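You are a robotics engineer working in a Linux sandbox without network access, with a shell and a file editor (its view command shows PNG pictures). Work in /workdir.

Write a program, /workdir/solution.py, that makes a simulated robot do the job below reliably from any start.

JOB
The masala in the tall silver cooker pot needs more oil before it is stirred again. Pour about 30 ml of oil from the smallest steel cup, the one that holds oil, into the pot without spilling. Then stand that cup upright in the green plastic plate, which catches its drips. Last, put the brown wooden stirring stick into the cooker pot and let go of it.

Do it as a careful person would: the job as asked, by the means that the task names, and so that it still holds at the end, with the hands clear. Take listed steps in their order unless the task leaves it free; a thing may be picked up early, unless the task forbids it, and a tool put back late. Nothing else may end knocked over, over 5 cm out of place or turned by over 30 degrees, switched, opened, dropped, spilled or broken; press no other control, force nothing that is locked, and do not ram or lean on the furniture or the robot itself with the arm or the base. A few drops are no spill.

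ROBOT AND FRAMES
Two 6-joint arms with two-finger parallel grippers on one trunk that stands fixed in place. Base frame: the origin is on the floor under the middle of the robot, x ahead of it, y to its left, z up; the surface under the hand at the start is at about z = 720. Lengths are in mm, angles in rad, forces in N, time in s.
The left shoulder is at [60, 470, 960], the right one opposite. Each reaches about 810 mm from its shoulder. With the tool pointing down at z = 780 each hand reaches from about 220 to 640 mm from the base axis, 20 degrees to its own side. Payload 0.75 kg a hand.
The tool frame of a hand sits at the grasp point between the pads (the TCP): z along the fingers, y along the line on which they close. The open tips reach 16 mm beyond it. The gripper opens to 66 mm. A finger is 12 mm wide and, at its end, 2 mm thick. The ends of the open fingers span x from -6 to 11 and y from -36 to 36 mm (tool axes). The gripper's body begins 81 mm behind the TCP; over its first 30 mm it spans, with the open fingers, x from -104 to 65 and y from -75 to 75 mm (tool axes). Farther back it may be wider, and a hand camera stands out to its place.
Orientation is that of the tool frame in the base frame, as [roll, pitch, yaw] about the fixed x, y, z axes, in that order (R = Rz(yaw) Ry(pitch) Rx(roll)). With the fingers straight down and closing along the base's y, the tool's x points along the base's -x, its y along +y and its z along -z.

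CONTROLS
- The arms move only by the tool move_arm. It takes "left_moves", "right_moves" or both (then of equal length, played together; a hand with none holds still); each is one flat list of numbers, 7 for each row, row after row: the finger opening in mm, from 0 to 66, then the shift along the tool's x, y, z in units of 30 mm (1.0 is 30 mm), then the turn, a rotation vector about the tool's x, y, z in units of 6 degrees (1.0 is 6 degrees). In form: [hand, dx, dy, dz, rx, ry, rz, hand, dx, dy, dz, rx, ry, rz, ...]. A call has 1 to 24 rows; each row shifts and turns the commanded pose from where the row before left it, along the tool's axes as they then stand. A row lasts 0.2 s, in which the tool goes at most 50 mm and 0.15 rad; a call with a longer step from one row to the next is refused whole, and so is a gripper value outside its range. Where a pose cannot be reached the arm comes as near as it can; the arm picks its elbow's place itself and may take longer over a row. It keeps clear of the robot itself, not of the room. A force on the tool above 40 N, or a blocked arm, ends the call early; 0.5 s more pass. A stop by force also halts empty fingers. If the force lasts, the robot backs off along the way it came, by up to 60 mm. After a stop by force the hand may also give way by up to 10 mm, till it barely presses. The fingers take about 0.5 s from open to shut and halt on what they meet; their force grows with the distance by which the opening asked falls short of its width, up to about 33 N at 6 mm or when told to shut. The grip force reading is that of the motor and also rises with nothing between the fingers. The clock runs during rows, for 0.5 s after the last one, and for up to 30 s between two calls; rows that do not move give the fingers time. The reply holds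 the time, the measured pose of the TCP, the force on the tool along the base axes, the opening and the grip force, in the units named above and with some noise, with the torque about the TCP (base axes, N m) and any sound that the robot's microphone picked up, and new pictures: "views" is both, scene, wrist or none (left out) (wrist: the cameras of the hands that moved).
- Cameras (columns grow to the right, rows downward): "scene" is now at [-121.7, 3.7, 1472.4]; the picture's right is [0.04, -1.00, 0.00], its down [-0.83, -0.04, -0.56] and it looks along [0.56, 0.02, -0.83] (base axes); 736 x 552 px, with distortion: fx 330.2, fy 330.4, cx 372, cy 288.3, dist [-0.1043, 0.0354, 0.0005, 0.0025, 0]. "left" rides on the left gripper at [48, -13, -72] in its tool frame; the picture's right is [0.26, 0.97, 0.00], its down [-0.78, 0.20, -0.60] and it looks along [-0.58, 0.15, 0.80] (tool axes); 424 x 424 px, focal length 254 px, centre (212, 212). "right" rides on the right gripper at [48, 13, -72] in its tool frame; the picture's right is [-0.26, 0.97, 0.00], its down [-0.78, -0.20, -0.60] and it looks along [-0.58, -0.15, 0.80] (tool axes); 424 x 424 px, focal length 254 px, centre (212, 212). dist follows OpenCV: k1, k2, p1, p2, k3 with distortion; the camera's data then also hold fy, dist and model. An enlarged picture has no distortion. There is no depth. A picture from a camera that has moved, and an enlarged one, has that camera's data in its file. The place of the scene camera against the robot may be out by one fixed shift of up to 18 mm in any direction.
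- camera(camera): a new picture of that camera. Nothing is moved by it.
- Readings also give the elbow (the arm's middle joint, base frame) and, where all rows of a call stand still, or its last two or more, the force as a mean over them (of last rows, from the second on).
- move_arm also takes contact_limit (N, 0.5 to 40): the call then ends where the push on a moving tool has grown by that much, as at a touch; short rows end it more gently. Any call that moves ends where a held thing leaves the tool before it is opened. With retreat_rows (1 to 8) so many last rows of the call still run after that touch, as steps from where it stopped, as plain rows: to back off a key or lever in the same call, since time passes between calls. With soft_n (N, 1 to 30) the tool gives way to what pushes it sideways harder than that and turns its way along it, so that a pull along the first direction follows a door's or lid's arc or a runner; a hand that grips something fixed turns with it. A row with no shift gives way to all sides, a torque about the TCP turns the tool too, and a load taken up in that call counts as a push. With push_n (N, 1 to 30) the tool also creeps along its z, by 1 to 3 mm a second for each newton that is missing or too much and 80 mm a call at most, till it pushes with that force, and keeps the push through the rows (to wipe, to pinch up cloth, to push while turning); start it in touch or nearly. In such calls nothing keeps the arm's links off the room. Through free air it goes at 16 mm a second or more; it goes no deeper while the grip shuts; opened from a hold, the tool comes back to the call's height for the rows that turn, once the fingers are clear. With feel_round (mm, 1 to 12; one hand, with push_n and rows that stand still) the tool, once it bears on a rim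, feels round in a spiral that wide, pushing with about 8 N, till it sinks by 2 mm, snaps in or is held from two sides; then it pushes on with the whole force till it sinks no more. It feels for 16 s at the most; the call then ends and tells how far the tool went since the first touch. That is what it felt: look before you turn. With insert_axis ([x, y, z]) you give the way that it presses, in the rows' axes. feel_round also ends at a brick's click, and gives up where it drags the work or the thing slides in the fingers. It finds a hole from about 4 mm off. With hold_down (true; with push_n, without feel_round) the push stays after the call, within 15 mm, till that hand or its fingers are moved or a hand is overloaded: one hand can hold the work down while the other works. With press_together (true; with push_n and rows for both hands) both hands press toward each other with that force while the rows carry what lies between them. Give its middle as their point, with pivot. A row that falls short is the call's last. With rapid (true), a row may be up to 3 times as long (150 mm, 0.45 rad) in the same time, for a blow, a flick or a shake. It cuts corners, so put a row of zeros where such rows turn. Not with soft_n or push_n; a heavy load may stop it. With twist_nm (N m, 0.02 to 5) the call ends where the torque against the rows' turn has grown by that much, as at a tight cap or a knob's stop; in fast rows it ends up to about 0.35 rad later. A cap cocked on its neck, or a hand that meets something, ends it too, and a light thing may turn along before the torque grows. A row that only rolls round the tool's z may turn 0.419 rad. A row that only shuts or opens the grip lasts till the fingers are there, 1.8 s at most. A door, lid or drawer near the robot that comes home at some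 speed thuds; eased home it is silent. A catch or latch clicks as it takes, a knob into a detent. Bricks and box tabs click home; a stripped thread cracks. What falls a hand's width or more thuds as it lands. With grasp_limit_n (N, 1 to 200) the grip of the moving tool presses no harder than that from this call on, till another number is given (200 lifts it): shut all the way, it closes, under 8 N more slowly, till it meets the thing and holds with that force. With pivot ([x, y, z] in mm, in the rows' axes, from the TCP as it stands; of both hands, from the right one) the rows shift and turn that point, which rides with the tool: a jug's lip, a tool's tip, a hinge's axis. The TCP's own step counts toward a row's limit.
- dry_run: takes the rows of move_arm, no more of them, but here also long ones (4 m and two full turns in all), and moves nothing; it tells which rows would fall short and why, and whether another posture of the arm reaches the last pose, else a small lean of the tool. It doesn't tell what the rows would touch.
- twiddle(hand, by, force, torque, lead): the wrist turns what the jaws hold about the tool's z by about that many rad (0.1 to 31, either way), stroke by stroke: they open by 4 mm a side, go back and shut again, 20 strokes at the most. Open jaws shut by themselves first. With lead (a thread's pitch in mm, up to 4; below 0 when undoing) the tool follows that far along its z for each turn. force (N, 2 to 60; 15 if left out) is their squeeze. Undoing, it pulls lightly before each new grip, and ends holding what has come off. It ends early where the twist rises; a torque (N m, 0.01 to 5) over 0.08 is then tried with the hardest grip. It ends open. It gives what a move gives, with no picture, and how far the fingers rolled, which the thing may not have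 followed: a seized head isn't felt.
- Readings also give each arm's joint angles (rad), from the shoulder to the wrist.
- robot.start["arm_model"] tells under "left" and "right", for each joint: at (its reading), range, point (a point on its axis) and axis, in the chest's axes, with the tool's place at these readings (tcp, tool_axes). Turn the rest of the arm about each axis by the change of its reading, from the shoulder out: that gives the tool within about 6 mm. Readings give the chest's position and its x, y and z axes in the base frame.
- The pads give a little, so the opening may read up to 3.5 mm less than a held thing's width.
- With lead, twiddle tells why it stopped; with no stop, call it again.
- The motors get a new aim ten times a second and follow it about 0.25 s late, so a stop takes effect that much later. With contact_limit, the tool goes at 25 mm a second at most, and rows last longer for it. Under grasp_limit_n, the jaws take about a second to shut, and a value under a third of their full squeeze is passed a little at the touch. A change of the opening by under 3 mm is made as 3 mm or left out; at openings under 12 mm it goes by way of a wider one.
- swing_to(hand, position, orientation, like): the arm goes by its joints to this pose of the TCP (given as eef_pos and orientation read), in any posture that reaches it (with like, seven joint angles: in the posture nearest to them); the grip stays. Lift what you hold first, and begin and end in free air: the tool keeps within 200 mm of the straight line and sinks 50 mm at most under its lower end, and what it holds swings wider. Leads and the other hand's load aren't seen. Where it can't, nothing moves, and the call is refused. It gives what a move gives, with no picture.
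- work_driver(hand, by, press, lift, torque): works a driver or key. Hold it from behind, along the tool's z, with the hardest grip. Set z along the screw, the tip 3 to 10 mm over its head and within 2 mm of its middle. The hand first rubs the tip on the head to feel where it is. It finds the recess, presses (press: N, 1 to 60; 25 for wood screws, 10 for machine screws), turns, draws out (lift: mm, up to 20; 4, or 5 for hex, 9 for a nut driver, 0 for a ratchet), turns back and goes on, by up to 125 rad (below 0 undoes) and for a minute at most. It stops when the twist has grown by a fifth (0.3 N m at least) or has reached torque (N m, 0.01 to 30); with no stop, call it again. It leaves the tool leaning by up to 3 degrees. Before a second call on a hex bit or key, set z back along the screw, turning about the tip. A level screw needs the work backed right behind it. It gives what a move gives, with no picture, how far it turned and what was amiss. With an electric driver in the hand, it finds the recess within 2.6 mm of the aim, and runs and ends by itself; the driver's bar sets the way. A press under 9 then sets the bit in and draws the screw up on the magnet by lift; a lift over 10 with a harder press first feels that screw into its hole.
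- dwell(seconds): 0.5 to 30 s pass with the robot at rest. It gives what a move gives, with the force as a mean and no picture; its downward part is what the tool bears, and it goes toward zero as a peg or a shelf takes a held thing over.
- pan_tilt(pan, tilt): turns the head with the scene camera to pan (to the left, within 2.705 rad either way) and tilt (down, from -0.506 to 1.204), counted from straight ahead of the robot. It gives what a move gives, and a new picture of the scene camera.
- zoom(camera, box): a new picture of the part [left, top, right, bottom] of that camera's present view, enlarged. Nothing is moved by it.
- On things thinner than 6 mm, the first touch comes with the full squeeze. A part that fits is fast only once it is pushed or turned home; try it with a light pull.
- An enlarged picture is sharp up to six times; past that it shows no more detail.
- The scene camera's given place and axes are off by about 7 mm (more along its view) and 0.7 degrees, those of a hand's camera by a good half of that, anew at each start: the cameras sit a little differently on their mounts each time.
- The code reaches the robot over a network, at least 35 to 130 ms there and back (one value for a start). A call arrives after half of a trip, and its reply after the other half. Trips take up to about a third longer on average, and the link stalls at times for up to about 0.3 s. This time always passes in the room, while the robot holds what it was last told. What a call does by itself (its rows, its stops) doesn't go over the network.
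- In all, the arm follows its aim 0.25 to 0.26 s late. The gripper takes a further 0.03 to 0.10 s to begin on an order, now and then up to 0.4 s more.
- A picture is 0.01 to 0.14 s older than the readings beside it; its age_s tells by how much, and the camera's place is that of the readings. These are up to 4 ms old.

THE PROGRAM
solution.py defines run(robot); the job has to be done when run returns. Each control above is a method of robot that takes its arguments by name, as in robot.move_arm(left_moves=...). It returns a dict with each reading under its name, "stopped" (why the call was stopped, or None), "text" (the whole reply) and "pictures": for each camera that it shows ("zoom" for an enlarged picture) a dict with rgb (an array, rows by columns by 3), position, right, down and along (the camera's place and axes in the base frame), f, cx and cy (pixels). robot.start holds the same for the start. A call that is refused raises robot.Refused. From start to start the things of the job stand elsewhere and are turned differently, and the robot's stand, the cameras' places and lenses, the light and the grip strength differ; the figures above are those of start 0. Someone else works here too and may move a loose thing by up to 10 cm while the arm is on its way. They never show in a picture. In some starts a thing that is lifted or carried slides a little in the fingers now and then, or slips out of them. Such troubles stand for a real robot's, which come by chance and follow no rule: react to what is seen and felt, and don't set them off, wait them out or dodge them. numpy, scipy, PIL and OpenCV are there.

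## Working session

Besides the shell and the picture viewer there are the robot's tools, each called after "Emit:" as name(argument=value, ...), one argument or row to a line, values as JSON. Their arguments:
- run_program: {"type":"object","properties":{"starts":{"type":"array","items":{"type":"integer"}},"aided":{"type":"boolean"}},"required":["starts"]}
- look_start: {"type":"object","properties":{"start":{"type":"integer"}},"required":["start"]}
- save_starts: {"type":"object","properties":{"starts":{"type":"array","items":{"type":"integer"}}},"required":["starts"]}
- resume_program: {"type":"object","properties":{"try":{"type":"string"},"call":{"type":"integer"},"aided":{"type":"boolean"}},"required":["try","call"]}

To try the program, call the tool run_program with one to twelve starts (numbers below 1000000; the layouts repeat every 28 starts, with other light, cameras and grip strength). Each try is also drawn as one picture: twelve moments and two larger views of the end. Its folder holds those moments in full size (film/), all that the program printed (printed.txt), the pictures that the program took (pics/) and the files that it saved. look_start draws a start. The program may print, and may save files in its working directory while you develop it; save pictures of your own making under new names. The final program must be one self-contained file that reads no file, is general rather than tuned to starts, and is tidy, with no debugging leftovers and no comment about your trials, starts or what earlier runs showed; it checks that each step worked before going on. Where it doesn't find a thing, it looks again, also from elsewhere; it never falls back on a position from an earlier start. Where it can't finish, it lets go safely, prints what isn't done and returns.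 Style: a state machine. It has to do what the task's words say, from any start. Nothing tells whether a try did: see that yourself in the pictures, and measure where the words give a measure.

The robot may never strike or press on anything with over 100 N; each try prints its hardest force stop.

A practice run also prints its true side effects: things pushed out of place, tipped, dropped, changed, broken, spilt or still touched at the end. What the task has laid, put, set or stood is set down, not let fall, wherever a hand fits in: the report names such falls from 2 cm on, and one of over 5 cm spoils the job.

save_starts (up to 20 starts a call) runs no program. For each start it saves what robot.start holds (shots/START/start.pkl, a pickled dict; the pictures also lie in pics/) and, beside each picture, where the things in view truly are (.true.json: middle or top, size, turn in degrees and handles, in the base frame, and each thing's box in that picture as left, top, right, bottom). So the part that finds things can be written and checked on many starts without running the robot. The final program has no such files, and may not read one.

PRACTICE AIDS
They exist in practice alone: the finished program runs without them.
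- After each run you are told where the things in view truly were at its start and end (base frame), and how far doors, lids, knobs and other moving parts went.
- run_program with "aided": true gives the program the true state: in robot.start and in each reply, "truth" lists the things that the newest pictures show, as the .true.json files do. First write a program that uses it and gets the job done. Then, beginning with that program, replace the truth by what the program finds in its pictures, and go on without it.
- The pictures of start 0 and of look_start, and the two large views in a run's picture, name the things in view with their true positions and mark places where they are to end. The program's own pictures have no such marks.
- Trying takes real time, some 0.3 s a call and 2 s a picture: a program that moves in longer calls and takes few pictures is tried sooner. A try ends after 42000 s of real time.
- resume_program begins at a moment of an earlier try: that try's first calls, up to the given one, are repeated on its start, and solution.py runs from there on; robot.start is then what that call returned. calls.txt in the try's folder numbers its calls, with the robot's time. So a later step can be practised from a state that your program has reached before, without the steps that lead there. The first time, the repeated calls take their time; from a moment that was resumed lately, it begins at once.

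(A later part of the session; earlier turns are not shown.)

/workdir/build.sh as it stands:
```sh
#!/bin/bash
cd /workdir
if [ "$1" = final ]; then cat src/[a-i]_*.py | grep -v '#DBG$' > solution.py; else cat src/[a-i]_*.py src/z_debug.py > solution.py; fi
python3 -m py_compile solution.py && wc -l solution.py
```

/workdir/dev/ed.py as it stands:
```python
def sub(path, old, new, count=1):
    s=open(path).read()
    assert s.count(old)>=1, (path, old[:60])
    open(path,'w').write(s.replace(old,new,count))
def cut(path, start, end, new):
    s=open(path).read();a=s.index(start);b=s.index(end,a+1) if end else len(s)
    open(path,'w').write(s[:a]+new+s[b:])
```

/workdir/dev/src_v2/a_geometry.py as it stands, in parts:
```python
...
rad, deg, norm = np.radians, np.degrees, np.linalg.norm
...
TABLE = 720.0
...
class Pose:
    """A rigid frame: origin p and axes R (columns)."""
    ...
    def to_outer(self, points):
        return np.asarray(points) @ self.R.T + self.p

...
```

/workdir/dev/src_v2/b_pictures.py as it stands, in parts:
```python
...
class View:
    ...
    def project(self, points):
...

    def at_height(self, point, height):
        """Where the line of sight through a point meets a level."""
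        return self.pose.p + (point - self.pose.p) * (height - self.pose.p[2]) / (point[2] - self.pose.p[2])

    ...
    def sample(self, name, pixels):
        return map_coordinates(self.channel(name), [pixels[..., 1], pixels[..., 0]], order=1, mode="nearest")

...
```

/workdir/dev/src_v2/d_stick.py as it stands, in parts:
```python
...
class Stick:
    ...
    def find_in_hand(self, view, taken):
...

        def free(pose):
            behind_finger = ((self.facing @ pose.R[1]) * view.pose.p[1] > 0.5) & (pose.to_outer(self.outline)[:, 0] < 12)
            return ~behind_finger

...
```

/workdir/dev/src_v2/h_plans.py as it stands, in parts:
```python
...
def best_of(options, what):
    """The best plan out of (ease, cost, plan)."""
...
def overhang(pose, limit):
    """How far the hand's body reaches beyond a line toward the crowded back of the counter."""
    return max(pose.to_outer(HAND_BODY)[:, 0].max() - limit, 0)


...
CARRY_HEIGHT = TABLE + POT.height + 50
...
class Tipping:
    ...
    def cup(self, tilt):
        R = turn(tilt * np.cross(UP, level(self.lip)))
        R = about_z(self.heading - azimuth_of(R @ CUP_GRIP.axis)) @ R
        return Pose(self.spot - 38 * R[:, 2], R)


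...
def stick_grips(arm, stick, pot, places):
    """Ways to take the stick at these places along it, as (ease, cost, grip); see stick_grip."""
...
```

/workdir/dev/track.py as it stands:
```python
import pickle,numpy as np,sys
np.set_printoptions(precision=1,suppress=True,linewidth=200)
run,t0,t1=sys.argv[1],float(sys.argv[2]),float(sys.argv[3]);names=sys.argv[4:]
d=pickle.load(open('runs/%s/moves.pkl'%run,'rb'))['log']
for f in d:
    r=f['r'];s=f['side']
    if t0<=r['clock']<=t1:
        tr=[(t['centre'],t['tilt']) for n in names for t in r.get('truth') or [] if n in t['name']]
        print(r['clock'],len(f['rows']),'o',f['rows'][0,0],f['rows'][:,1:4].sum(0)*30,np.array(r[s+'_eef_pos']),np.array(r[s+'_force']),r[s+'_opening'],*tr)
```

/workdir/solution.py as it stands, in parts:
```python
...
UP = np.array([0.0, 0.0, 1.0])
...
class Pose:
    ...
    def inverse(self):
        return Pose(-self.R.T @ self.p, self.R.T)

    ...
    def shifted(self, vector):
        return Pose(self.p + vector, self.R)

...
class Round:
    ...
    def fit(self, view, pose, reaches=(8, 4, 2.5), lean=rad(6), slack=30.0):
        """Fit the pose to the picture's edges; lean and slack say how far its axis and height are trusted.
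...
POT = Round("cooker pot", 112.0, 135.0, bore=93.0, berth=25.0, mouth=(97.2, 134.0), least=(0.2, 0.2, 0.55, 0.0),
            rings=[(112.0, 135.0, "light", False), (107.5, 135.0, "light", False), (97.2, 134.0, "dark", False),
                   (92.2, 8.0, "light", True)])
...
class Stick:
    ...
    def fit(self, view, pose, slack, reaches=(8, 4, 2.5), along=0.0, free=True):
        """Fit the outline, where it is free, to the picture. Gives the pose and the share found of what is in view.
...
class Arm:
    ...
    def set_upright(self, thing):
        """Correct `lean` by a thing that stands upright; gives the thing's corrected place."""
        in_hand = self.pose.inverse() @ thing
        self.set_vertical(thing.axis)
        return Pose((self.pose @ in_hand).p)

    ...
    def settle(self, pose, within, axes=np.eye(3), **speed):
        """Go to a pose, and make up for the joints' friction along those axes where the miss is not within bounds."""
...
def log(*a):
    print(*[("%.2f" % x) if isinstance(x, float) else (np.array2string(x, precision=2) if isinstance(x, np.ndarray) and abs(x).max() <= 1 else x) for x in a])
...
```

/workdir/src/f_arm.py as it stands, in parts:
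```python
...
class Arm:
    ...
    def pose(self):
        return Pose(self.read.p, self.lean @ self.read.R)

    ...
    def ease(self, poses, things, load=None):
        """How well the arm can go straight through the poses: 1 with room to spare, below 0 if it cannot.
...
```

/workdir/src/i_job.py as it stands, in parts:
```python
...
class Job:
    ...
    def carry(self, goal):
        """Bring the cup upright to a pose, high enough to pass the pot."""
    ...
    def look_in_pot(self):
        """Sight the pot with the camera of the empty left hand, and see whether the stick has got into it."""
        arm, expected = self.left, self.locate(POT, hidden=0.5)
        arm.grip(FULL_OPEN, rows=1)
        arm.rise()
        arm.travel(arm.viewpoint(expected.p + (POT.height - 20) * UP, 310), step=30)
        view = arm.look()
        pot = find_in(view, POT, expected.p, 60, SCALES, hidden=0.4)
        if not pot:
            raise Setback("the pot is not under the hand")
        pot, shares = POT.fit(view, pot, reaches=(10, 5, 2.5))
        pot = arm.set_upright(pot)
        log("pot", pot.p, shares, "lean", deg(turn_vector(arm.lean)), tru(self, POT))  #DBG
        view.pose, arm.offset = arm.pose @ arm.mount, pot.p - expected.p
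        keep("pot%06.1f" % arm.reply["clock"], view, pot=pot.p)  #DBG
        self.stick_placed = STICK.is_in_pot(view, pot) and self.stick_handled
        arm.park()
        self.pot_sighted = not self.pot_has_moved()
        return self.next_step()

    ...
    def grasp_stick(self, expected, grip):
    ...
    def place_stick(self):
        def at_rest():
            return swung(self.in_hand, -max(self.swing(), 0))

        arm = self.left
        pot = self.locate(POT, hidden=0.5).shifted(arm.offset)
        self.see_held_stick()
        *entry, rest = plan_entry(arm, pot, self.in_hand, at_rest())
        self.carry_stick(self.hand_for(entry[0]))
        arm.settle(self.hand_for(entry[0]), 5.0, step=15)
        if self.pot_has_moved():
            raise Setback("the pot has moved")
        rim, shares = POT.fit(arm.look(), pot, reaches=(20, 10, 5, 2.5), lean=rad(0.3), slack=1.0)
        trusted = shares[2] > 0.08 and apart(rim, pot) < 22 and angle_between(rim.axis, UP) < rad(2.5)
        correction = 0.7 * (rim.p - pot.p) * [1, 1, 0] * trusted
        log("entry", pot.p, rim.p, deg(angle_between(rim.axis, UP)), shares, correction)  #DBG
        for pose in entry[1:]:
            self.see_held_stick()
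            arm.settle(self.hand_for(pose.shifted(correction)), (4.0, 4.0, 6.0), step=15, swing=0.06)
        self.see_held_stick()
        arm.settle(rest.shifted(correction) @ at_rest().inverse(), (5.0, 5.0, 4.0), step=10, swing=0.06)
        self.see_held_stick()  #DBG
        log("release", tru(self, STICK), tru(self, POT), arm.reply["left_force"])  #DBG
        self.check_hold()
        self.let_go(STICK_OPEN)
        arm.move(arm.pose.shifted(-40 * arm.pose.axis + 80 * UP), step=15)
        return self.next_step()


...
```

Emit:
run_program(
  starts=[8,3,12,13],
  aided=true,
)

```text
start 8: the program ran to its end; ended at 256 s after 196 calls; force stops 0; side effects: none; picture: runs/015_start8/film.png
truly, at the start (base frame, mm): small oil cup middle [491.0, -301.0, 751.0], turned 76.0 degrees; pressure cooker pot middle [402.0, 55.0, 788.0], turned 170.0 degrees; green plastic plate middle [321.0, -250.0, 729.0], turned -113.0 degrees; wooden stirring stick middle [313.0, 325.0, 724.0], turned 94.0 degrees
truly, at the end (base frame, mm): small oil cup middle [314.0, -246.0, 755.0], turned 89.0 degrees; pressure cooker pot middle [402.0, 55.0, 788.0], turned 170.0 degrees; green plastic plate middle [320.0, -251.0, 729.0], turned -114.0 degrees; wooden stirring stick middle [405.0, 58.0, 769.0], turned -48.0 degrees
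truly, parts that move: black gas knob turns from 0 (shut) to 160 (open) degrees: 0 at the start, 0 to 0 on the way, 0 at the end; power key slides from 0 (shut) to 2 (open) mm: -0 at the start, -0 to -0 on the way, -0 at the end; plus key slides from 0 (shut) to 2 (open) mm: -0 at the start, -0 to -0 on the way, -0 at the end; minus key slides from 0 (shut) to 2 (open) mm: -0 at the start, -0 to -0 on the way, -0 at the end; matchbox tray slides from 0 (shut) to 36 (open) mm: 0 at the start, 0 to 0 on the way, 0 at the end; brass gas spindle turns from 0 (shut) to 160 (open) degrees: 0 at the start, 0 to 0 on the way, 0 at the end

touched; miss [ 0.9 -4.4 -1.1] [359.2 375.  735. ] grip 68 12.00 0.00 1
closed 16.40
held stick 1.00 [69.7  0.1  0.3] swing 3.12 world [350.  300.3 720.6] 3.13 16.40 TRUE [362.0, 304.0, 726.0] yaw 91.0 tilt 0 z [721.0, 730.0]
===== PLACE_STICK 225.40
cooker pot recognise [383.7  60.2 718.4] 0.27 [0.42 0.51 0.96 0.34]
locate cooker pot [383.   60.3 720. ] TRUE [402.0, 55.0, 788.0] yaw 170.0 tilt 0 z [720.0, 855.0]
held stick 1.00 [71.4  0.   0.5] swing 1.13 world [350.4 314.4 922.2] 4.48 16.00 TRUE [358.0, 312.0, 925.0] yaw 88.0 tilt 3 z [916.0, 935.0]
plan lay the stick into the pot ease 0.72 cost 0.00
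held stick 1.00 [71.5  0.   0.5] swing 1.47 world [350.3 314.5 922.1] 4.82 16.00 TRUE [358.0, 312.0, 925.0] yaw 88.0 tilt 3 z [916.0, 935.0]
held stick 0.98 [73.6  0.3  0.5] swing 6.67 world [402.   50.6 973.6] 46.36 16.00 TRUE [400.0, 55.0, 973.0] yaw -48.0 tilt 44 z [900.0, 1046.0]
cooker pot recognise [383.9  60.2 718.2] 0.23 [0.4  0.51 0.93 0.34]
locate cooker pot [382.9  60.3 720. ] TRUE [402.0, 55.0, 788.0] yaw 170.0 tilt 0 z [720.0, 855.0]
entry [398.1  48.2 718.5] [405.7  53.5 722.5] 1.06 [0.12 0.18 0.31 0.11] [5.3 3.7 0. ]
held stick 0.96 [73.   0.3  0.7] swing 5.35 world [399.1  46.9 949.7] 38.66 16.00 TRUE [398.0, 51.0, 948.0] yaw -48.0 tilt 38 z [883.0, 1013.0]
held stick 0.84 [67.5  0.3  0.4] swing 4.93 world [406.7  50.6 875.5] 39.40 16.00 TRUE [404.0, 58.0, 870.0] yaw -46.0 tilt 39 z [803.0, 936.0]
held stick 0.98 [75.3  0.3  0.7] swing 8.00 world [400.4  55.4 809.8] 40.27 15.80 TRUE [400.0, 61.0, 810.0] yaw -46.0 tilt 39 z [744.0, 876.0]
held stick 0.94 [76.1  0.4  0.9] swing 2.94 world [403.4  53.  772.9] 33.37 15.80 TRUE [402.0, 59.0, 776.0] yaw -46.0 tilt 29 z [724.0, 828.0]
release TRUE [402.0, 59.0, 776.0] yaw -46.0 tilt 29 z [724.0, 828.0] TRUE [402.0, 55.0, 788.0] yaw 170.0 tilt 0 z [720.0, 855.0] [-12.4, 16.1, 3.3]
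===== LOOK_IN_POT 248.50
cooker pot recognise [383.9  60.3 718.2] 0.20 [0.39 0.44 0.89 0.31]
locate cooker pot [382.9  60.3 720. ] TRUE [402.0, 55.0, 788.0] yaw 170.0 tilt 0 z [720.0, 855.0]
cooker pot recognise [399.   49.9 719.7] 0.13 [0.47 0.42 0.93 0.68]
pot [398.5  49.3 719.7] [0.47 0.42 0.93 0.68] lean [-0.4  3.8  0. ] TRUE [402.0, 55.0, 788.0] yaw 170.0 tilt 0 z [720.0, 855.0]
stick in pot 0.28
cooker pot recognise [383.8  60.3 718.3] 0.26 [0.42 0.51 0.96 0.31]
locate cooker pot [383.   60.3 720. ] TRUE [402.0, 55.0, 788.0] yaw 170.0 tilt 0 z [720.0, 855.0]
Poured about 29.0 ml of oil into the pot.
The job is done.

start 3: the program ran to its end; ended at 220 s after 164 calls; force stops 0; side effects: none; picture: runs/015_start3/film.png
truly, at the start (base frame, mm): small oil cup middle [486.0, -175.0, 751.0], turned -143.0 degrees; pressure cooker pot middle [386.0, 50.0, 788.0], turned 151.0 degrees; green plastic plate middle [323.0, -268.0, 729.0], turned 82.0 degrees; wooden stirring stick middle [387.0, 285.0, 724.0], turned -156.0 degrees; blue jar lid middle [648.0, -39.0, 838.0], turned -90.0 degrees
truly, at the end (base frame, mm): small oil cup middle [318.0, -270.0, 755.0], turned -132.0 degrees; pressure cooker pot middle [386.0, 50.0, 788.0], turned 151.0 degrees; green plastic plate middle [323.0, -268.0, 729.0], turned 82.0 degrees; wooden stirring stick middle [387.0, 49.0, 766.0], turned -51.0 degrees
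truly, parts that move: black gas knob turns from 0 (shut) to 160 (open) degrees: 0 at the start, 0 to 0 on the way, 0 at the end; power key slides from 0 (shut) to 2 (open) mm: -0 at the start, -0 to -0 on the way, -0 at the end; plus key slides from 0 (shut) to 2 (open) mm: -0 at the start, -0 to -0 on the way, -0 at the end; minus key slides from 0 (shut) to 2 (open) mm: -0 at the start, -0 to -0 on the way, -0 at the end; matchbox tray slides from 0 (shut) to 36 (open) mm: 0 at the start, 0 to 0 on the way, 0 at the end; brass gas spindle turns from 0 (shut) to 160 (open) degrees: 0 at the start, 0 to 0 on the way, 0 at the end
miss [-4.4  7.5  0.2] [313.3 258.9 737.2] grip 68 0.00 0.00 1
closed 15.90
held stick 1.00 [73.   0.2  0.8] swing -0.03 world [384.4 285.4 724.4] 0.63 15.90 TRUE [384.0, 291.0, 725.0] yaw -157.0 tilt 1 z [720.0, 730.0]
===== PLACE_STICK 192.70
cooker pot recognise [407.8  42.6 703.1] 0.07 [0.52 0.42 0.96 0.38]
locate cooker pot [393.8  41.6 720. ] TRUE [386.0, 50.0, 788.0] yaw 151.0 tilt 0 z [720.0, 855.0]
held stick 1.00 [74.2  0.4 -0.3] swing 1.34 world [383.6 287.4 923.4] 2.21 15.90 TRUE [379.0, 286.0, 922.0] yaw -159.0 tilt 2 z [914.0, 929.0]
plan lay the stick into the pot ease 0.79 cost 0.00
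held stick 1.00 [74.1  0.4 -0.3] swing 1.26 world [383.7 287.3 923.8] 2.12 15.90 TRUE [379.0, 286.0, 922.0] yaw -159.0 tilt 2 z [914.0, 929.0]
held stick 0.88 [75.6  0.7 -0.2] swing 4.54 world [393.1  54.1 978.4] 43.64 15.90 TRUE [394.0, 58.0, 984.0] yaw -52.0 tilt 41 z [915.0, 1054.0]
cooker pot recognise [407.9  42.6 703. ] 0.09 [0.5  0.42 0.9  0.37]
locate cooker pot [393.7  41.6 720. ] TRUE [386.0, 50.0, 788.0] yaw 151.0 tilt 0 z [720.0, 855.0]
entry [389.4  51.9 716.4] [383.5  45.1 716.7] 0.13 [0.09 0.06 0.09 0.  ] [-4.1 -4.8  0. ]
held stick 0.96 [74.8  0.6  0.4] swing 3.01 world [391.   50.8 949. ] 38.90 15.90 TRUE [392.0, 54.0, 954.0] yaw -51.0 tilt 38 z [889.0, 1019.0]
held stick 0.94 [72.5  0.3  1.7] swing 0.10 world [386.3  42.5 879.9] 37.70 15.90 TRUE [390.0, 47.0, 882.0] yaw -50.0 tilt 39 z [814.0, 949.0]
held stick 0.98 [73.   0.3  1.3] swing 0.11 world [384.7  48.4 815.3] 36.70 15.90 TRUE [389.0, 53.0, 817.0] yaw -51.0 tilt 38 z [751.0, 883.0]
held stick 0.96 [75.   0.5  0.3] swing -0.00 world [383.4  50.6 772.8] 31.03 15.90 TRUE [386.0, 54.0, 777.0] yaw -50.0 tilt 29 z [724.0, 830.0]
release TRUE [386.0, 54.0, 777.0] yaw -50.0 tilt 29 z [724.0, 830.0] TRUE [386.0, 50.0, 788.0] yaw 151.0 tilt 0 z [720.0, 855.0] [-11.1, 17.9, 2.7]
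===== LOOK_IN_POT 211.90
cooker pot recognise [408.1  42.6 702.9] 0.15 [0.48 0.4  0.81 0.36]
locate cooker pot [393.7  41.6 720. ] TRUE [386.0, 50.0, 788.0] yaw 151.0 tilt 0 z [720.0, 855.0]
cooker pot recognise [390.9  51.1 718.4] 0.18 [0.47 0.47 0.91 0.77]
pot [390.2  51.8 718.2] [0.47 0.47 0.91 0.77] lean [-3.9  3.1  0. ] TRUE [386.0, 50.0, 788.0] yaw 151.0 tilt 0 z [720.0, 855.0]
stick in pot 0.27
cooker pot recognise [407.8  42.6 703.1] 0.09 [0.51 0.42 0.97 0.34]
locate cooker pot [393.8  41.6 720. ] TRUE [386.0, 50.0, 788.0] yaw 151.0 tilt 0 z [720.0, 855.0]
Poured about 29.8 ml of oil into the pot.
The job is done.

start 12: the program ran to its end; ended at 231 s after 165 calls; force stops 0; side effects: none; picture: runs/015_start12/film.png
truly, at the start (base frame, mm): small oil cup middle [485.0, -330.0, 751.0], turned 91.0 degrees; pressure cooker pot middle [430.0, -50.0, 788.0], turned -90.0 degrees; green plastic plate middle [348.0, -396.0, 729.0], turned 96.0 degrees; wooden stirring stick middle [439.0, 227.0, 724.0], turned 120.0 degrees
truly, at the end (base frame, mm): small oil cup middle [345.0, -392.0, 755.0], turned 86.0 degrees; pressure cooker pot middle [430.0, -50.0, 788.0], turned -90.0 degrees; green plastic plate middle [348.0, -396.0, 729.0], turned 96.0 degrees; wooden stirring stick middle [434.0, -48.0, 768.0], turned -56.0 degrees
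truly, parts that move: power key slides from 0 (shut) to 2 (open) mm: -0 at the start, -0 to -0 on the way, -0 at the end; black gas knob turns from 0 (shut) to 160 (open) degrees: 0 at the start, 0 to 0 on the way, 0 at the end; plus key slides from 0 (shut) to 2 (open) mm: -0 at the start, -0 to -0 on the way, -0 at the end; minus key slides from 0 (shut) to 2 (open) mm: -0 at the start, -0 to -0 on the way, -0 at the end; matchbox tray slides from 0 (shut) to 36 (open) mm: 0 at the start, 0 to 0 on the way, 0 at the end
 [-3.4 -0.9  0.5] [399.7 291.3 738.8] grip 68 -12.00 0.00 1
closed 16.20
held stick 1.00 [74.1  0.1  0.1] swing -1.47 world [437.9 230.2 726.1] -0.12 16.20 TRUE [438.0, 226.0, 725.0] yaw 121.0 tilt 0 z [720.0, 729.0]
===== PLACE_STICK 199.10
cooker pot recognise [441.5 -70.  721.4] 0.56 [0.41 0.53 0.97 0.2 ]
locate cooker pot [442.9 -68.9 720. ] TRUE [430.0, -50.0, 788.0] yaw -90.0 tilt 0 z [720.0, 855.0]
held stick 1.00 [73.7  0.1  0.2] swing -1.04 world [445.6 218.6 928.4] -0.06 16.20 TRUE [446.0, 215.0, 926.0] yaw 121.0 tilt 1 z [920.0, 932.0]
plan lay the stick into the pot ease 0.56 cost 0.00
held stick 1.00 [73.9  0.1  0.1] swing -1.05 world [445.7 218.4 928.9] -0.11 16.20 TRUE [446.0, 215.0, 926.0] yaw 121.0 tilt 1 z [920.0, 932.0]
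held stick 0.98 [74.4  0.3  0.5] swing 0.47 world [431.8 -48.7 984.2] 42.69 16.20 TRUE [435.0, -47.0, 987.0] yaw -57.0 tilt 42 z [916.0, 1057.0]
cooker pot recognise [441.6 -70.2 721.3] 0.59 [0.4  0.52 0.93 0.19]
locate cooker pot [442.9 -69.  720. ] TRUE [430.0, -50.0, 788.0] yaw -90.0 tilt 0 z [720.0, 855.0]
entry [431.8 -50.  717.8] [431.8 -50.  717.8] 0.00 [0. 0. 0. 0.] [0. 0. 0.]
held stick 0.98 [74.1  0.3  0.6] swing 0.05 world [431.9 -53.3 952.6] 40.21 16.20 TRUE [435.0, -52.0, 955.0] yaw -57.0 tilt 40 z [887.0, 1023.0]
held stick 1.00 [74.8  0.3  0.6] swing 1.30 world [432.1 -51.  872.2] 41.16 16.00 TRUE [435.0, -50.0, 874.0] yaw -56.0 tilt 42 z [804.0, 944.0]
held stick 1.00 [75.2  0.3  0.4] swing 1.62 world [431.1 -48.1 813.7] 37.19 16.00 TRUE [434.0, -48.0, 815.0] yaw -56.0 tilt 37 z [751.0, 880.0]
held stick 1.00 [75.2  0.2  0.6] swing 1.00 world [435.5 -52.  777.5] 32.45 16.00 TRUE [437.0, -51.0, 780.0] yaw -56.0 tilt 32 z [724.0, 837.0]
release TRUE [437.0, -51.0, 780.0] yaw -56.0 tilt 32 z [724.0, 837.0] TRUE [430.0, -50.0, 788.0] yaw -90.0 tilt 0 z [720.0, 855.0] [-14.0, 20.6, 3.6]
===== LOOK_IN_POT 222.10
cooker pot recognise [441.8 -69.9 721.4] 0.50 [0.37 0.47 0.82 0.11]
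locate cooker pot [442.9 -68.9 720. ] TRUE [430.0, -50.0, 788.0] yaw -90.0 tilt 0 z [720.0, 855.0]
cooker pot recognise [430.1 -48.5 717.9] 0.33 [0.52 0.4  0.86 0.42]
pot [431.5 -49.4 718.4] [0.52 0.4  0.86 0.42] lean [-0.53 -0.49  0.  ] TRUE [430.0, -50.0, 788.0] yaw -90.0 tilt 0 z [720.0, 855.0]
stick in pot 0.25
cooker pot recognise [441.3 -69.9 721.6] 0.52 [0.41 0.53 0.97 0.13]
locate cooker pot [442.9 -68.9 720. ] TRUE [430.0, -50.0, 788.0] yaw -90.0 tilt 0 z [720.0, 855.0]
Poured about 31.3 ml of oil into the pot.
The job is done.

start 13: the program ran to its end; ended at 210 s after 160 calls; force stops 0; side effects: none; picture: runs/015_start13/film.png
truly, at the start (base frame, mm): small oil cup middle [484.0, -240.0, 751.0], turned 168.0 degrees; pressure cooker pot middle [430.0, 50.0, 788.0], turned -90.0 degrees; green plastic plate middle [332.0, -265.0, 729.0], turned -175.0 degrees; wooden stirring stick middle [320.0, 432.0, 724.0], turned 138.0 degrees; blue jar lid middle [648.0, 11.0, 838.0], turned -90.0 degrees; soya chunk middle [619.0, -132.0, 728.0], turned -171.0 degrees; open soya chunk packet middle [635.0, -146.0, 734.0]
truly, at the end (base frame, mm): small oil cup middle [337.0, -269.0, 755.0], turned 172.0 degrees; pressure cooker pot middle [431.0, 49.0, 788.0], turned -90.0 degrees; green plastic plate middle [336.0, -270.0, 729.0], turned -175.0 degrees; wooden stirring stick middle [429.0, 50.0, 771.0], turned 135.0 degrees
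truly, parts that move: power key slides from 0 (shut) to 2 (open) mm: -0 at the start, -0 to -0 on the way, -0 at the end; black gas knob turns from 0 (shut) to 160 (open) degrees: 0 at the start, 0 to 0 on the way, 0 at the end; plus key slides from 0 (shut) to 2 (open) mm: -0 at the start, -0 to -0 on the way, -0 at the end; minus key slides from 0 (shut) to 2 (open) mm: -0 at the start, -0 to -0 on the way, -0 at the end; matchbox tray slides from 0 (shut) to 36 (open) mm: 0 at the start, 0 to 0 on the way, 0 at the end
ed; miss [-0.3  2.1 -0.8] [268.5 485.6 740.1] grip 68 18.00 0.00 0
closed 16.30
held stick 0.98 [68.7 -0.2  1. ] swing 0.26 world [319.4 438.7 725.2] 0.69 16.30 TRUE [321.0, 433.0, 725.0] yaw 137.0 tilt 0 z [720.0, 729.0]
===== PLACE_STICK 182.50
cooker pot recognise [430.5  55.  715.1] 0.39 [0.48 0.51 0.94 0.21]
locate cooker pot [427.1  54.7 720. ] TRUE [430.0, 50.0, 788.0] yaw -90.0 tilt 0 z [720.0, 855.0]
held stick 0.98 [68.7 -0.2  1.2] swing -0.24 world [299.3 452.8 923.8] 0.39 16.30 TRUE [297.0, 455.0, 921.0] yaw 139.0 tilt 2 z [912.0, 929.0]
plan lay the stick into the pot ease 0.51 cost 0.15
held stick 0.98 [68.8 -0.2  1.2] swing -0.26 world [299.5 452.9 924. ] 0.36 16.30 TRUE [297.0, 455.0, 921.0] yaw 139.0 tilt 2 z [912.0, 929.0]
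held stick 0.85 [68.6 -0.2  1.1] swing -0.12 world [397.3  96.5 920.3] 8.83 16.30 TRUE [399.0, 95.0, 920.0] yaw 133.0 tilt 9 z [900.0, 940.0]
cooker pot recognise [431.   55.  714.6] 0.34 [0.4  0.43 0.81 0.22]
locate cooker pot [427.1  54.6 720. ] TRUE [430.0, 50.0, 788.0] yaw -90.0 tilt 0 z [720.0, 855.0]
entry [428.5  49.1 719.2] [430.6  51.6 718.9] 0.58 [0.31 0.14 0.42 0.17] [ 1.5  1.8 -0. ]
held stick 0.93 [68.7 -0.2  1.2] swing -0.18 world [398.1  82.9 906.9] 7.70 16.30 TRUE [399.0, 81.0, 906.0] yaw 133.0 tilt 8 z [888.0, 924.0]
held stick 0.93 [68.8 -0.2  1.5] swing -0.19 world [407.9  71.3 860.5] 35.98 16.30 TRUE [408.0, 72.0, 859.0] yaw 134.0 tilt 36 z [796.0, 922.0]
held stick 0.93 [68.9 -0.1  1.6] swing -0.09 world [429.1  51.6 836.4] 38.18 16.30 TRUE [429.0, 53.0, 835.0] yaw 134.0 tilt 38 z [769.0, 900.0]
held stick 0.71 [69.4 -0.2  2.1] swing -6.08 world [433.6  48.3 783.4] 24.78 16.20 TRUE [433.0, 50.0, 781.0] yaw 133.0 tilt 26 z [734.0, 829.0]
release TRUE [433.0, 50.0, 781.0] yaw 133.0 tilt 26 z [734.0, 829.0] TRUE [431.0, 49.0, 788.0] yaw -90.0 tilt 0 z [720.0, 855.0] [6.5, -6.8, -7.4]
===== LOOK_IN_POT 203.80
cooker pot recognise [431.5  54.3 715. ] 0.33 [0.48 0.46 0.87 0.19]
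locate cooker pot [427.9  54.  720. ] TRUE [431.0, 49.0, 788.0] yaw -90.0 tilt 0 z [720.0, 855.0]
cooker pot recognise [429.7  47.4 719.4] 0.22 [0.42 0.44 0.91 0.6 ]
pot [429.   48.5 719.2] [0.42 0.44 0.91 0.6 ] lean [ 1.6 -1.1  0. ] TRUE [431.0, 49.0, 788.0] yaw -90.0 tilt 0 z [720.0, 855.0]
stick in pot 0.29
cooker pot recognise [431.   54.3 715.2] 0.41 [0.5  0.53 0.93 0.2 ]
locate cooker pot [427.8  54.  720. ] TRUE [431.0, 49.0, 788.0] yaw -90.0 tilt 0 z [720.0, 855.0]
Poured about 30.0 ml of oil into the pot.
The job is done.
```

```bash
cd /workdir && cat > dev/brief.sh <<'EOF'
#!/bin/bash
for d in runs/$1_start*; do echo "--- $d"; grep "^=====\|^[A-Z_]*: \|PASS\|^Poured\|^Not done" $d/printed.txt | sed 's/=====//; s/\.[0-9]0$//; s/tilt.*poured//' | cut -c1-110 | tr '\n' ';' ; echo; done
EOF
chmod +x dev/brief.sh; dev/brief.sh 015; for s in 8 3 12 13; do grep "^lift\|touched\|^closed\|set down" runs/015_start$s/printed.txt | cut -c1-75 | tr '\n' ';'; echo; echo; done; python3 dev/track.py 015_start13 190 204 stick pot
```

```text
--- runs/015_start12
 SURVEY 0; TAKE_CUP 6; POUR 32;PASS 0  22.03;PASS 1  31.25; PLACE_CUP 91; CHECK_CUP 132; LOOK_IN_POT 139; TAKE_STICK 149; PLACE_STICK 199; LOOK_IN_POT 222;Poured about 31.3 ml of oil into the pot.;
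--- runs/015_start13
 SURVEY 0; TAKE_CUP 5; POUR 32;PASS 0  17.62;PASS 1  30.02; PLACE_CUP 86; CHECK_CUP 128; LOOK_IN_POT 134; TAKE_STICK 143; PLACE_STICK 182; LOOK_IN_POT 203;Poured about 30.0 ml of oil into the pot.;
--- runs/015_start3
 SURVEY 0; TAKE_CUP 6; POUR 33;PASS 0  20.41;PASS 1  29.78; PLACE_CUP 90; CHECK_CUP 132; LOOK_IN_POT 138; TAKE_STICK 147; PLACE_STICK 192; LOOK_IN_POT 211;Poured about 29.8 ml of oil into the pot.;
--- runs/015_start8
 SURVEY 0; TAKE_CUP 6; POUR 40;PASS 0  17.63;PASS 1  29.04; PLACE_CUP 97; CHECK_CUP 140; LOOK_IN_POT 146; TAKE_STICK 155;TAKE_STICK: the stick is not seen lying where it was; RECOVER 175; SURVEY 178; TAKE_STICK 183; PLACE_STICK 225; LOOK_IN_POT 248;Poured about 29.0 ml of oil into the pot.;
closed 52.20;lift 0.00 [-1.9, -1.9, -1.2];lift 0.10 [-0.1, 0.4, -4.4];lift 0.10 [0.6, 0.0, -5.5];lift 0.20 [2.5, 0.8, -8.5];lift 0.20 [4.6, 1.4, -11.4];lift 0.50 [6.4, 1.4, -13.5];lift 0.50 [7.4, 2.2, -15.7];lift 0.70 [5.7, 4.1, -15.6];lift 1.60 [6.7, 3.1, -15.4];set down [ 321.6 -237.5  716.9] 1.19 TRUE [315.0, -245.0, 757.0] yaw 89.0 t;lift 0.00 [-6.1, 0.1, 2.7];lift -0.10 [-0.6, -0.1, -5.1];lift 0.10 [0.0, -1.4, -6.6];lift 0.00 [-0.1, 0.3, -8.2];lift 0.30 [1.4, -1.1, -11.2];lift 0.80 [4.4, -1.4, -11.9];touched; miss [ 0.9 -4.4 -1.1] [359.2 375.  735. ] grip 68 12.00 0.00 1;closed 16.40;

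closed 53.30;lift -0.40 [-0.7, -0.2, -2.4];lift -0.40 [0.8, 0.7, -4.4];lift -0.30 [2.3, 1.6, -8.2];lift -0.10 [6.2, 4.0, -13.0];lift 0.00 [6.4, 3.7, -14.4];lift 0.90 [6.6, 3.2, -15.8];set down [ 319.1 -270.4  712.6] 0.98 TRUE [319.0, -270.0, 756.0] yaw -132.0;lift -0.10 [-1.6, 0.2, 5.3];lift 0.00 [1.5, -1.9, -3.7];lift 0.00 [1.8, -1.1, -4.2];lift 0.00 [3.0, -3.1, -6.1];lift 0.10 [3.6, -2.8, -8.1];lift 0.70 [6.3, -5.9, -11.4];lift 0.90 [5.1, -4.1, -11.7];touched; miss [-4.4  7.5  0.2] [313.3 258.9 737.2] grip 68 0.00 0.00 1;closed 15.90;

closed 52.20;lift 0.00 [-2.5, -2.4, -1.9];lift 0.20 [1.0, -1.2, -8.0];lift 0.30 [3.7, -0.2, -10.6];lift 0.80 [5.4, -0.3, -13.2];set down [ 338.9 -400.2  718. ] 0.68 TRUE [345.0, -392.0, 756.0] yaw 85.0 t;lift 0.00 [-7.5, 2.8, 11.3];lift 0.10 [-3.1, 0.2, 3.5];lift 0.20 [-1.3, -0.3, 1.0];lift 0.30 [1.9, -0.8, -2.3];lift 0.90 [2.1, -1.0, -3.2];touched; miss [-3.4 -0.9  0.5] [399.7 291.3 738.8] grip 68 -12.00 0.00 1;closed 16.20;

closed 53.20;lift 0.10 [-4.3, -1.1, 3.6];lift 0.20 [2.9, 1.7, -5.4];lift 0.20 [4.2, 3.4, -6.6];lift 0.30 [5.8, 3.9, -8.6];lift 0.60 [6.6, 3.9, -10.7];lift 0.70 [6.7, 3.4, -12.3];lift 0.80 [6.5, 2.9, -14.2];set down [ 336.7 -257.8  715. ] 1.06 TRUE [335.0, -267.0, 756.0] yaw 173.0 ;lift 0.60 [-5.5, -3.2, 7.6];lift 1.10 [0.1, 0.0, -4.7];touched; miss [-0.3  2.1 -0.8] [268.5 485.6 740.1] grip 68 18.00 0.00 0;closed 16.30;

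192.6 11 o 0.0 [-34.5   3.4  12.7] [374.8 108.  913.6] [-18.1  20.1  -4.5] 16.3 ([408.0, 72.0, 859.0], 36) ([430.0, 50.0, 788.0], 0)
194.4 5 o 0.0 [-37.3   3.7  11.2] [397.6  86.5 891.1] [-24.3  26.3  -3.3] 16.3 ([429.0, 53.0, 835.0], 38) ([430.0, 50.0, 788.0], 0)
197.1 9 o 0.0 [-13.    2.3  62.8] [393.2  93.3 810.4] [ 18.4 -20.1  -2.2] 16.2 ([432.0, 52.0, 768.0], 23) ([430.0, 49.0, 788.0], 0)
198.4 4 o 0.0 [  0.6  -0.7 -17.5] [395.1  91.2 823.2] [ 19.6 -21.7  -4.4] 16.2 ([434.0, 50.0, 779.0], 25) ([431.0, 49.0, 788.0], 0)
199.2 1 o 0.0 [ 0.9 -0.1 -4.2] [394.9  91.3 826.5] [ 6.5 -6.8 -7.4] 16.2 ([433.0, 50.0, 781.0], 26) ([431.0, 49.0, 788.0], 0)
201.2 5 o 42.0 [0. 0. 0.] [395.1  91.  827.5] [ 5.2 -6.9 -7.9] 42.2 ([429.0, 50.0, 771.0], 24) ([431.0, 49.0, 788.0], 0)
203.8 10 o 42.0 [  16.5   -3.7 -118.2] [400.6  84.9 951.4] [-8.1  9.4 -8.5] 42.2 ([429.0, 50.0, 771.0], 24) ([431.0, 49.0, 788.0], 0)
```

```bash
cd /workdir && python3 - <<'EOF'
exec(open('dev/ed.py').read())
J='src/i_job.py'
sub(J,'''        arm.settle(rest.shifted(correction) @ at_rest().inverse(), (5.0, 5.0, 4.0), step=10, swing=0.06)
''','''        for height in (16, 0):
            arm.settle(rest.shifted(correction + height * UP) @ at_rest().inverse(), (5.0, 5.0, 4.0), step=10, swing=0.06)
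''')
sub(J,'''        pot, shares = POT.fit(view, pot, reaches=(10, 5, 2.5))
        pot = arm.set_upright(pot)
        log("pot", pot.p, shares, "lean"''','''        pot = arm.set_upright(POT.fit(view, pot, reaches=(10, 5, 2.5))[0])
        log("pot", pot.p, "lean"''')
EOF
./build.sh final; python3 -m pyflakes solution.py 2>&1 | head; awk 'length>120{print FILENAME": "FNR": "length}' solution.py; grep -n "log(\|keep(\|tru(\|\.reply\|DBG\|pickle" solution.py; grep -n "^\s*#" solution.py | cut -c1-140
```

```text
1510 solution.py
python3.13: No module named pyflakes
solution.py: 416: 121
solution.py: 449: 122
solution.py: 592: 124
solution.py: 593: 121
solution.py: 688: 122
solution.py: 700: 121
solution.py: 912: 124
solution.py: 1153: 123
solution.py: 1417: 123
solution.py: 1502: 122
163:                "light": lambda: np.log(grey + 25),
164:                "dark": lambda: -np.log(grey + 25),
22:# ------------------------------------------------------------------ geometry
108:# ------------------------------------------------------------------ pictures
197:# ------------------------------------------------------------------ round things
320:# ------------------------------------------------------------------ the stick
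461:# ------------------------------------------------------------------ oil
535:# ------------------------------------------------------------------ arms
555:# Edges of the hand in tool axes: the rail, the cameras on both sides of it, and the half-open fingers.
646:    # Kinematics. The wrist is always bent the same way, so any two postures can be joined joint by joint.
692:    # Looking
719:    # Moving
818:# ------------------------------------------------------------------ the scene camera
875:# ------------------------------------------------------------------ plans
895:# The cup is held low on its wall, from behind and above, with the hand camera looking into it.
942:# Ways for the stick into the pot and poses to leave it in, as (pitch in degrees, back, up).
1004:# ------------------------------------------------------------------ the job
1077:    # Finding things
1112:    # Holding things
1137:    # General states
1184:    # The cup
1381:    # The stick
```

```bash
cd /workdir && awk 'length>120 && !/#DBG$/{print FILENAME":"FNR": "$0}' src/[a-i]*.py; python3 - <<'EOF'
import ast,re,collections
src=open('/workdir/solution.py').read();t=ast.parse(src)
words=collections.Counter(re.findall(r'[A-Za-z_]\w*',src))
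for n in ast.walk(t):
    if isinstance(n,(ast.FunctionDef,ast.ClassDef)) and words[n.name]<2: print('unused def',n.name)
    if isinstance(n,ast.Name) and isinstance(n.ctx,ast.Store) and words[n.id]<2: print('unused name',n.id)
    if isinstance(n,ast.Attribute) and isinstance(n.ctx,ast.Store) and words[n.attr]<2: print('unused attr',n.attr)
    if isinstance(n,ast.alias) and words[n.asname or n.name]<2: print('unused import',n.name)
    if isinstance(n,ast.FunctionDef):
        st={x.id for x in ast.walk(n) if isinstance(x,ast.Name) and isinstance(x.ctx,ast.Store)}|{a.arg for a in n.args.args}
        ld={x.id for x in ast.walk(n) if isinstance(x,ast.Name) and isinstance(x.ctx,ast.Load)}
        if st-ld-{'_','self'}: print(n.name,'unused',st-ld-{'_','self'})
EOF
```

```text
src/d_stick.py:97:             behind_finger = ((self.facing @ pose.R[1]) * view.pose.p[1] > 0.5) & (pose.to_outer(self.outline)[:, 0] < 12)
src/d_stick.py:131:             middle, left, right = (view.sample("red", view.project(pose.to_outer(spine + k * flank))) for k in (0, -1, 1))
src/f_arm.py:58:         shifts = np.stack([*np.meshgrid(across, across), np.full((len(across),) * 2, depth)], -1).reshape(-1, 3) @ mount.R.T
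src/f_arm.py:59:         u, v = np.moveaxis(np.clip(np.rint(view.project(points - shifts[:, None])), 0, view.size - 1).astype(int), -1, 0)
src/f_arm.py:156:                  (joints[:, 4].min() - rad(6)) / rad(16), (stretch.min() - 3) / 20, (body[..., 2].min() - TABLE - 5) / 25]
src/f_arm.py:168:         """The steepest pose in easy reach from which the hand camera sees a target that far off, past the fingertips."""
src/h_plans.py:39:             yield arm.ease(path, things), abs(offset - 28) / 100 + overhang(path[-2], max(cup.p[0] + 30, 480)) / 60, heading
src/i_job.py:153:             self.carry(Pose([*(self.taken_at @ self.first_hold).p[:2], CARRY_HEIGHT], self.taken_at.R @ self.first_hold.R))
src/i_job.py:427:         self.grasp_stick(stick, best_of(stick_grips(arm, stick, self.places[POT], (-70, -85, -55, 85)), "shift the stick"))
src/i_job.py:518:             arm.settle(rest.shifted(correction + height * UP) @ at_rest().inverse(), (5.0, 5.0, 4.0), step=10, swing=0.06)
unused def __matmul__
unused def on_plane
unused def survey
unused def recover
unused def give_up
unused def take_cup
unused def place_cup
unused def check_cup
unused def look_in_pot
unused def take_stick
unused def shift_stick
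unused def place_stick
```

```bash
cd /workdir && python3 - <<'EOF'
exec(open('dev/ed.py').read())
J='src/i_job.py';A='src/f_arm.py';D='src/d_stick.py'
cut('src/b_pictures.py','    def on_plane','    def at_height','')
sub(D,'''            behind_finger = ((self.facing @ pose.R[1]) * view.pose.p[1] > 0.5) & (pose.to_outer(self.outline)[:, 0] < 12)
            return ~behind_finger
''','''            near_side = (self.facing @ pose.R[1]) * view.pose.p[1] > 0.5
            return ~(near_side & (pose.to_outer(self.outline)[:, 0] < 12))
''')
sub(D,'''        def free(pose):
''','''        def free(pose):
            """The points of the outline that no finger hides."""
''')
sub(D,'''            middle, left, right = (view.sample("red", view.project(pose.to_outer(spine + k * flank))) for k in (0, -1, 1))
''','''            middle, left, right = (view.sample("red", view.project(pose.to_outer(spine + side * flank)))
                                   for side in (0, -1, 1))
''')
sub(A,'''        shifts = np.stack([*np.meshgrid(across, across), np.full((len(across),) * 2, depth)], -1).reshape(-1, 3) @ mount.R.T
        u, v = np.moveaxis(np.clip(np.rint(view.project(points - shifts[:, None])), 0, view.size - 1).astype(int), -1, 0)
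''','''        shifts = np.array(list(product(across, across, [depth]))) @ mount.R.T
        shifted = np.clip(np.rint(view.project(points - shifts[:, None])), 0, view.size - 1)
        u, v = np.moveaxis(shifted.astype(int), -1, 0)
''')
sub(A,'''                 (joints[:, 4].min() - rad(6)) / rad(16), (stretch.min() - 3) / 20, (body[..., 2].min() - TABLE - 5) / 25]
''','''                 (joints[:, 4].min() - rad(6)) / rad(16), (stretch.min() - 3) / 20,
                 (body[..., 2].min() - TABLE - 5) / 25]
''')
sub(A,'"""The steepest pose in easy reach from which the hand camera sees a target that far off, past the fingertips."""','"""The steepest pose in easy reach from which the hand camera sees a target that far off."""')
sub('src/h_plans.py','''            yield arm.ease(path, things), abs(offset - 28) / 100 + overhang(path[-2], max(cup.p[0] + 30, 480)) / 60, heading
''','''            cost = abs(offset - 28) / 100 + overhang(path[-2], max(cup.p[0] + 30, 480)) / 60
            yield arm.ease(path, things), cost, heading
''')
sub(J,'''            self.carry(Pose([*(self.taken_at @ self.first_hold).p[:2], CARRY_HEIGHT], self.taken_at.R @ self.first_hold.R))
''','''            stood = self.taken_at @ self.first_hold
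            self.carry(Pose([*stood.p[:2], CARRY_HEIGHT], stood.R))
''')
sub(J,'''        self.grasp_stick(stick, best_of(stick_grips(arm, stick, self.places[POT], (-70, -85, -55, 85)), "shift the stick"))
''','''        grips = stick_grips(arm, stick, self.places[POT], (-70, -85, -55, 85))
        self.grasp_stick(stick, best_of(grips, "shift the stick"))
''')
sub(J,'''            arm.settle(rest.shifted(correction + height * UP) @ at_rest().inverse(), (5.0, 5.0, 4.0), step=10, swing=0.06)
''','''            hand = rest.shifted(correction + height * UP) @ at_rest().inverse()
            arm.settle(hand, (5.0, 5.0, 4.0), step=10, swing=0.06)
''')
EOF
grep -n "rays(" src/*.py; ./build.sh final
```

```text
src/b_pictures.py:33:    def rays(self, pixels):
1514 solution.py
```

```bash
cd /workdir && python3 - <<'EOF'
exec(open('dev/ed.py').read())
cut('src/b_pictures.py','    def rays','    def at_height','')
EOF
./build.sh final && cp solution.py dev/final_v1.py
```

```text
1508 solution.py
```

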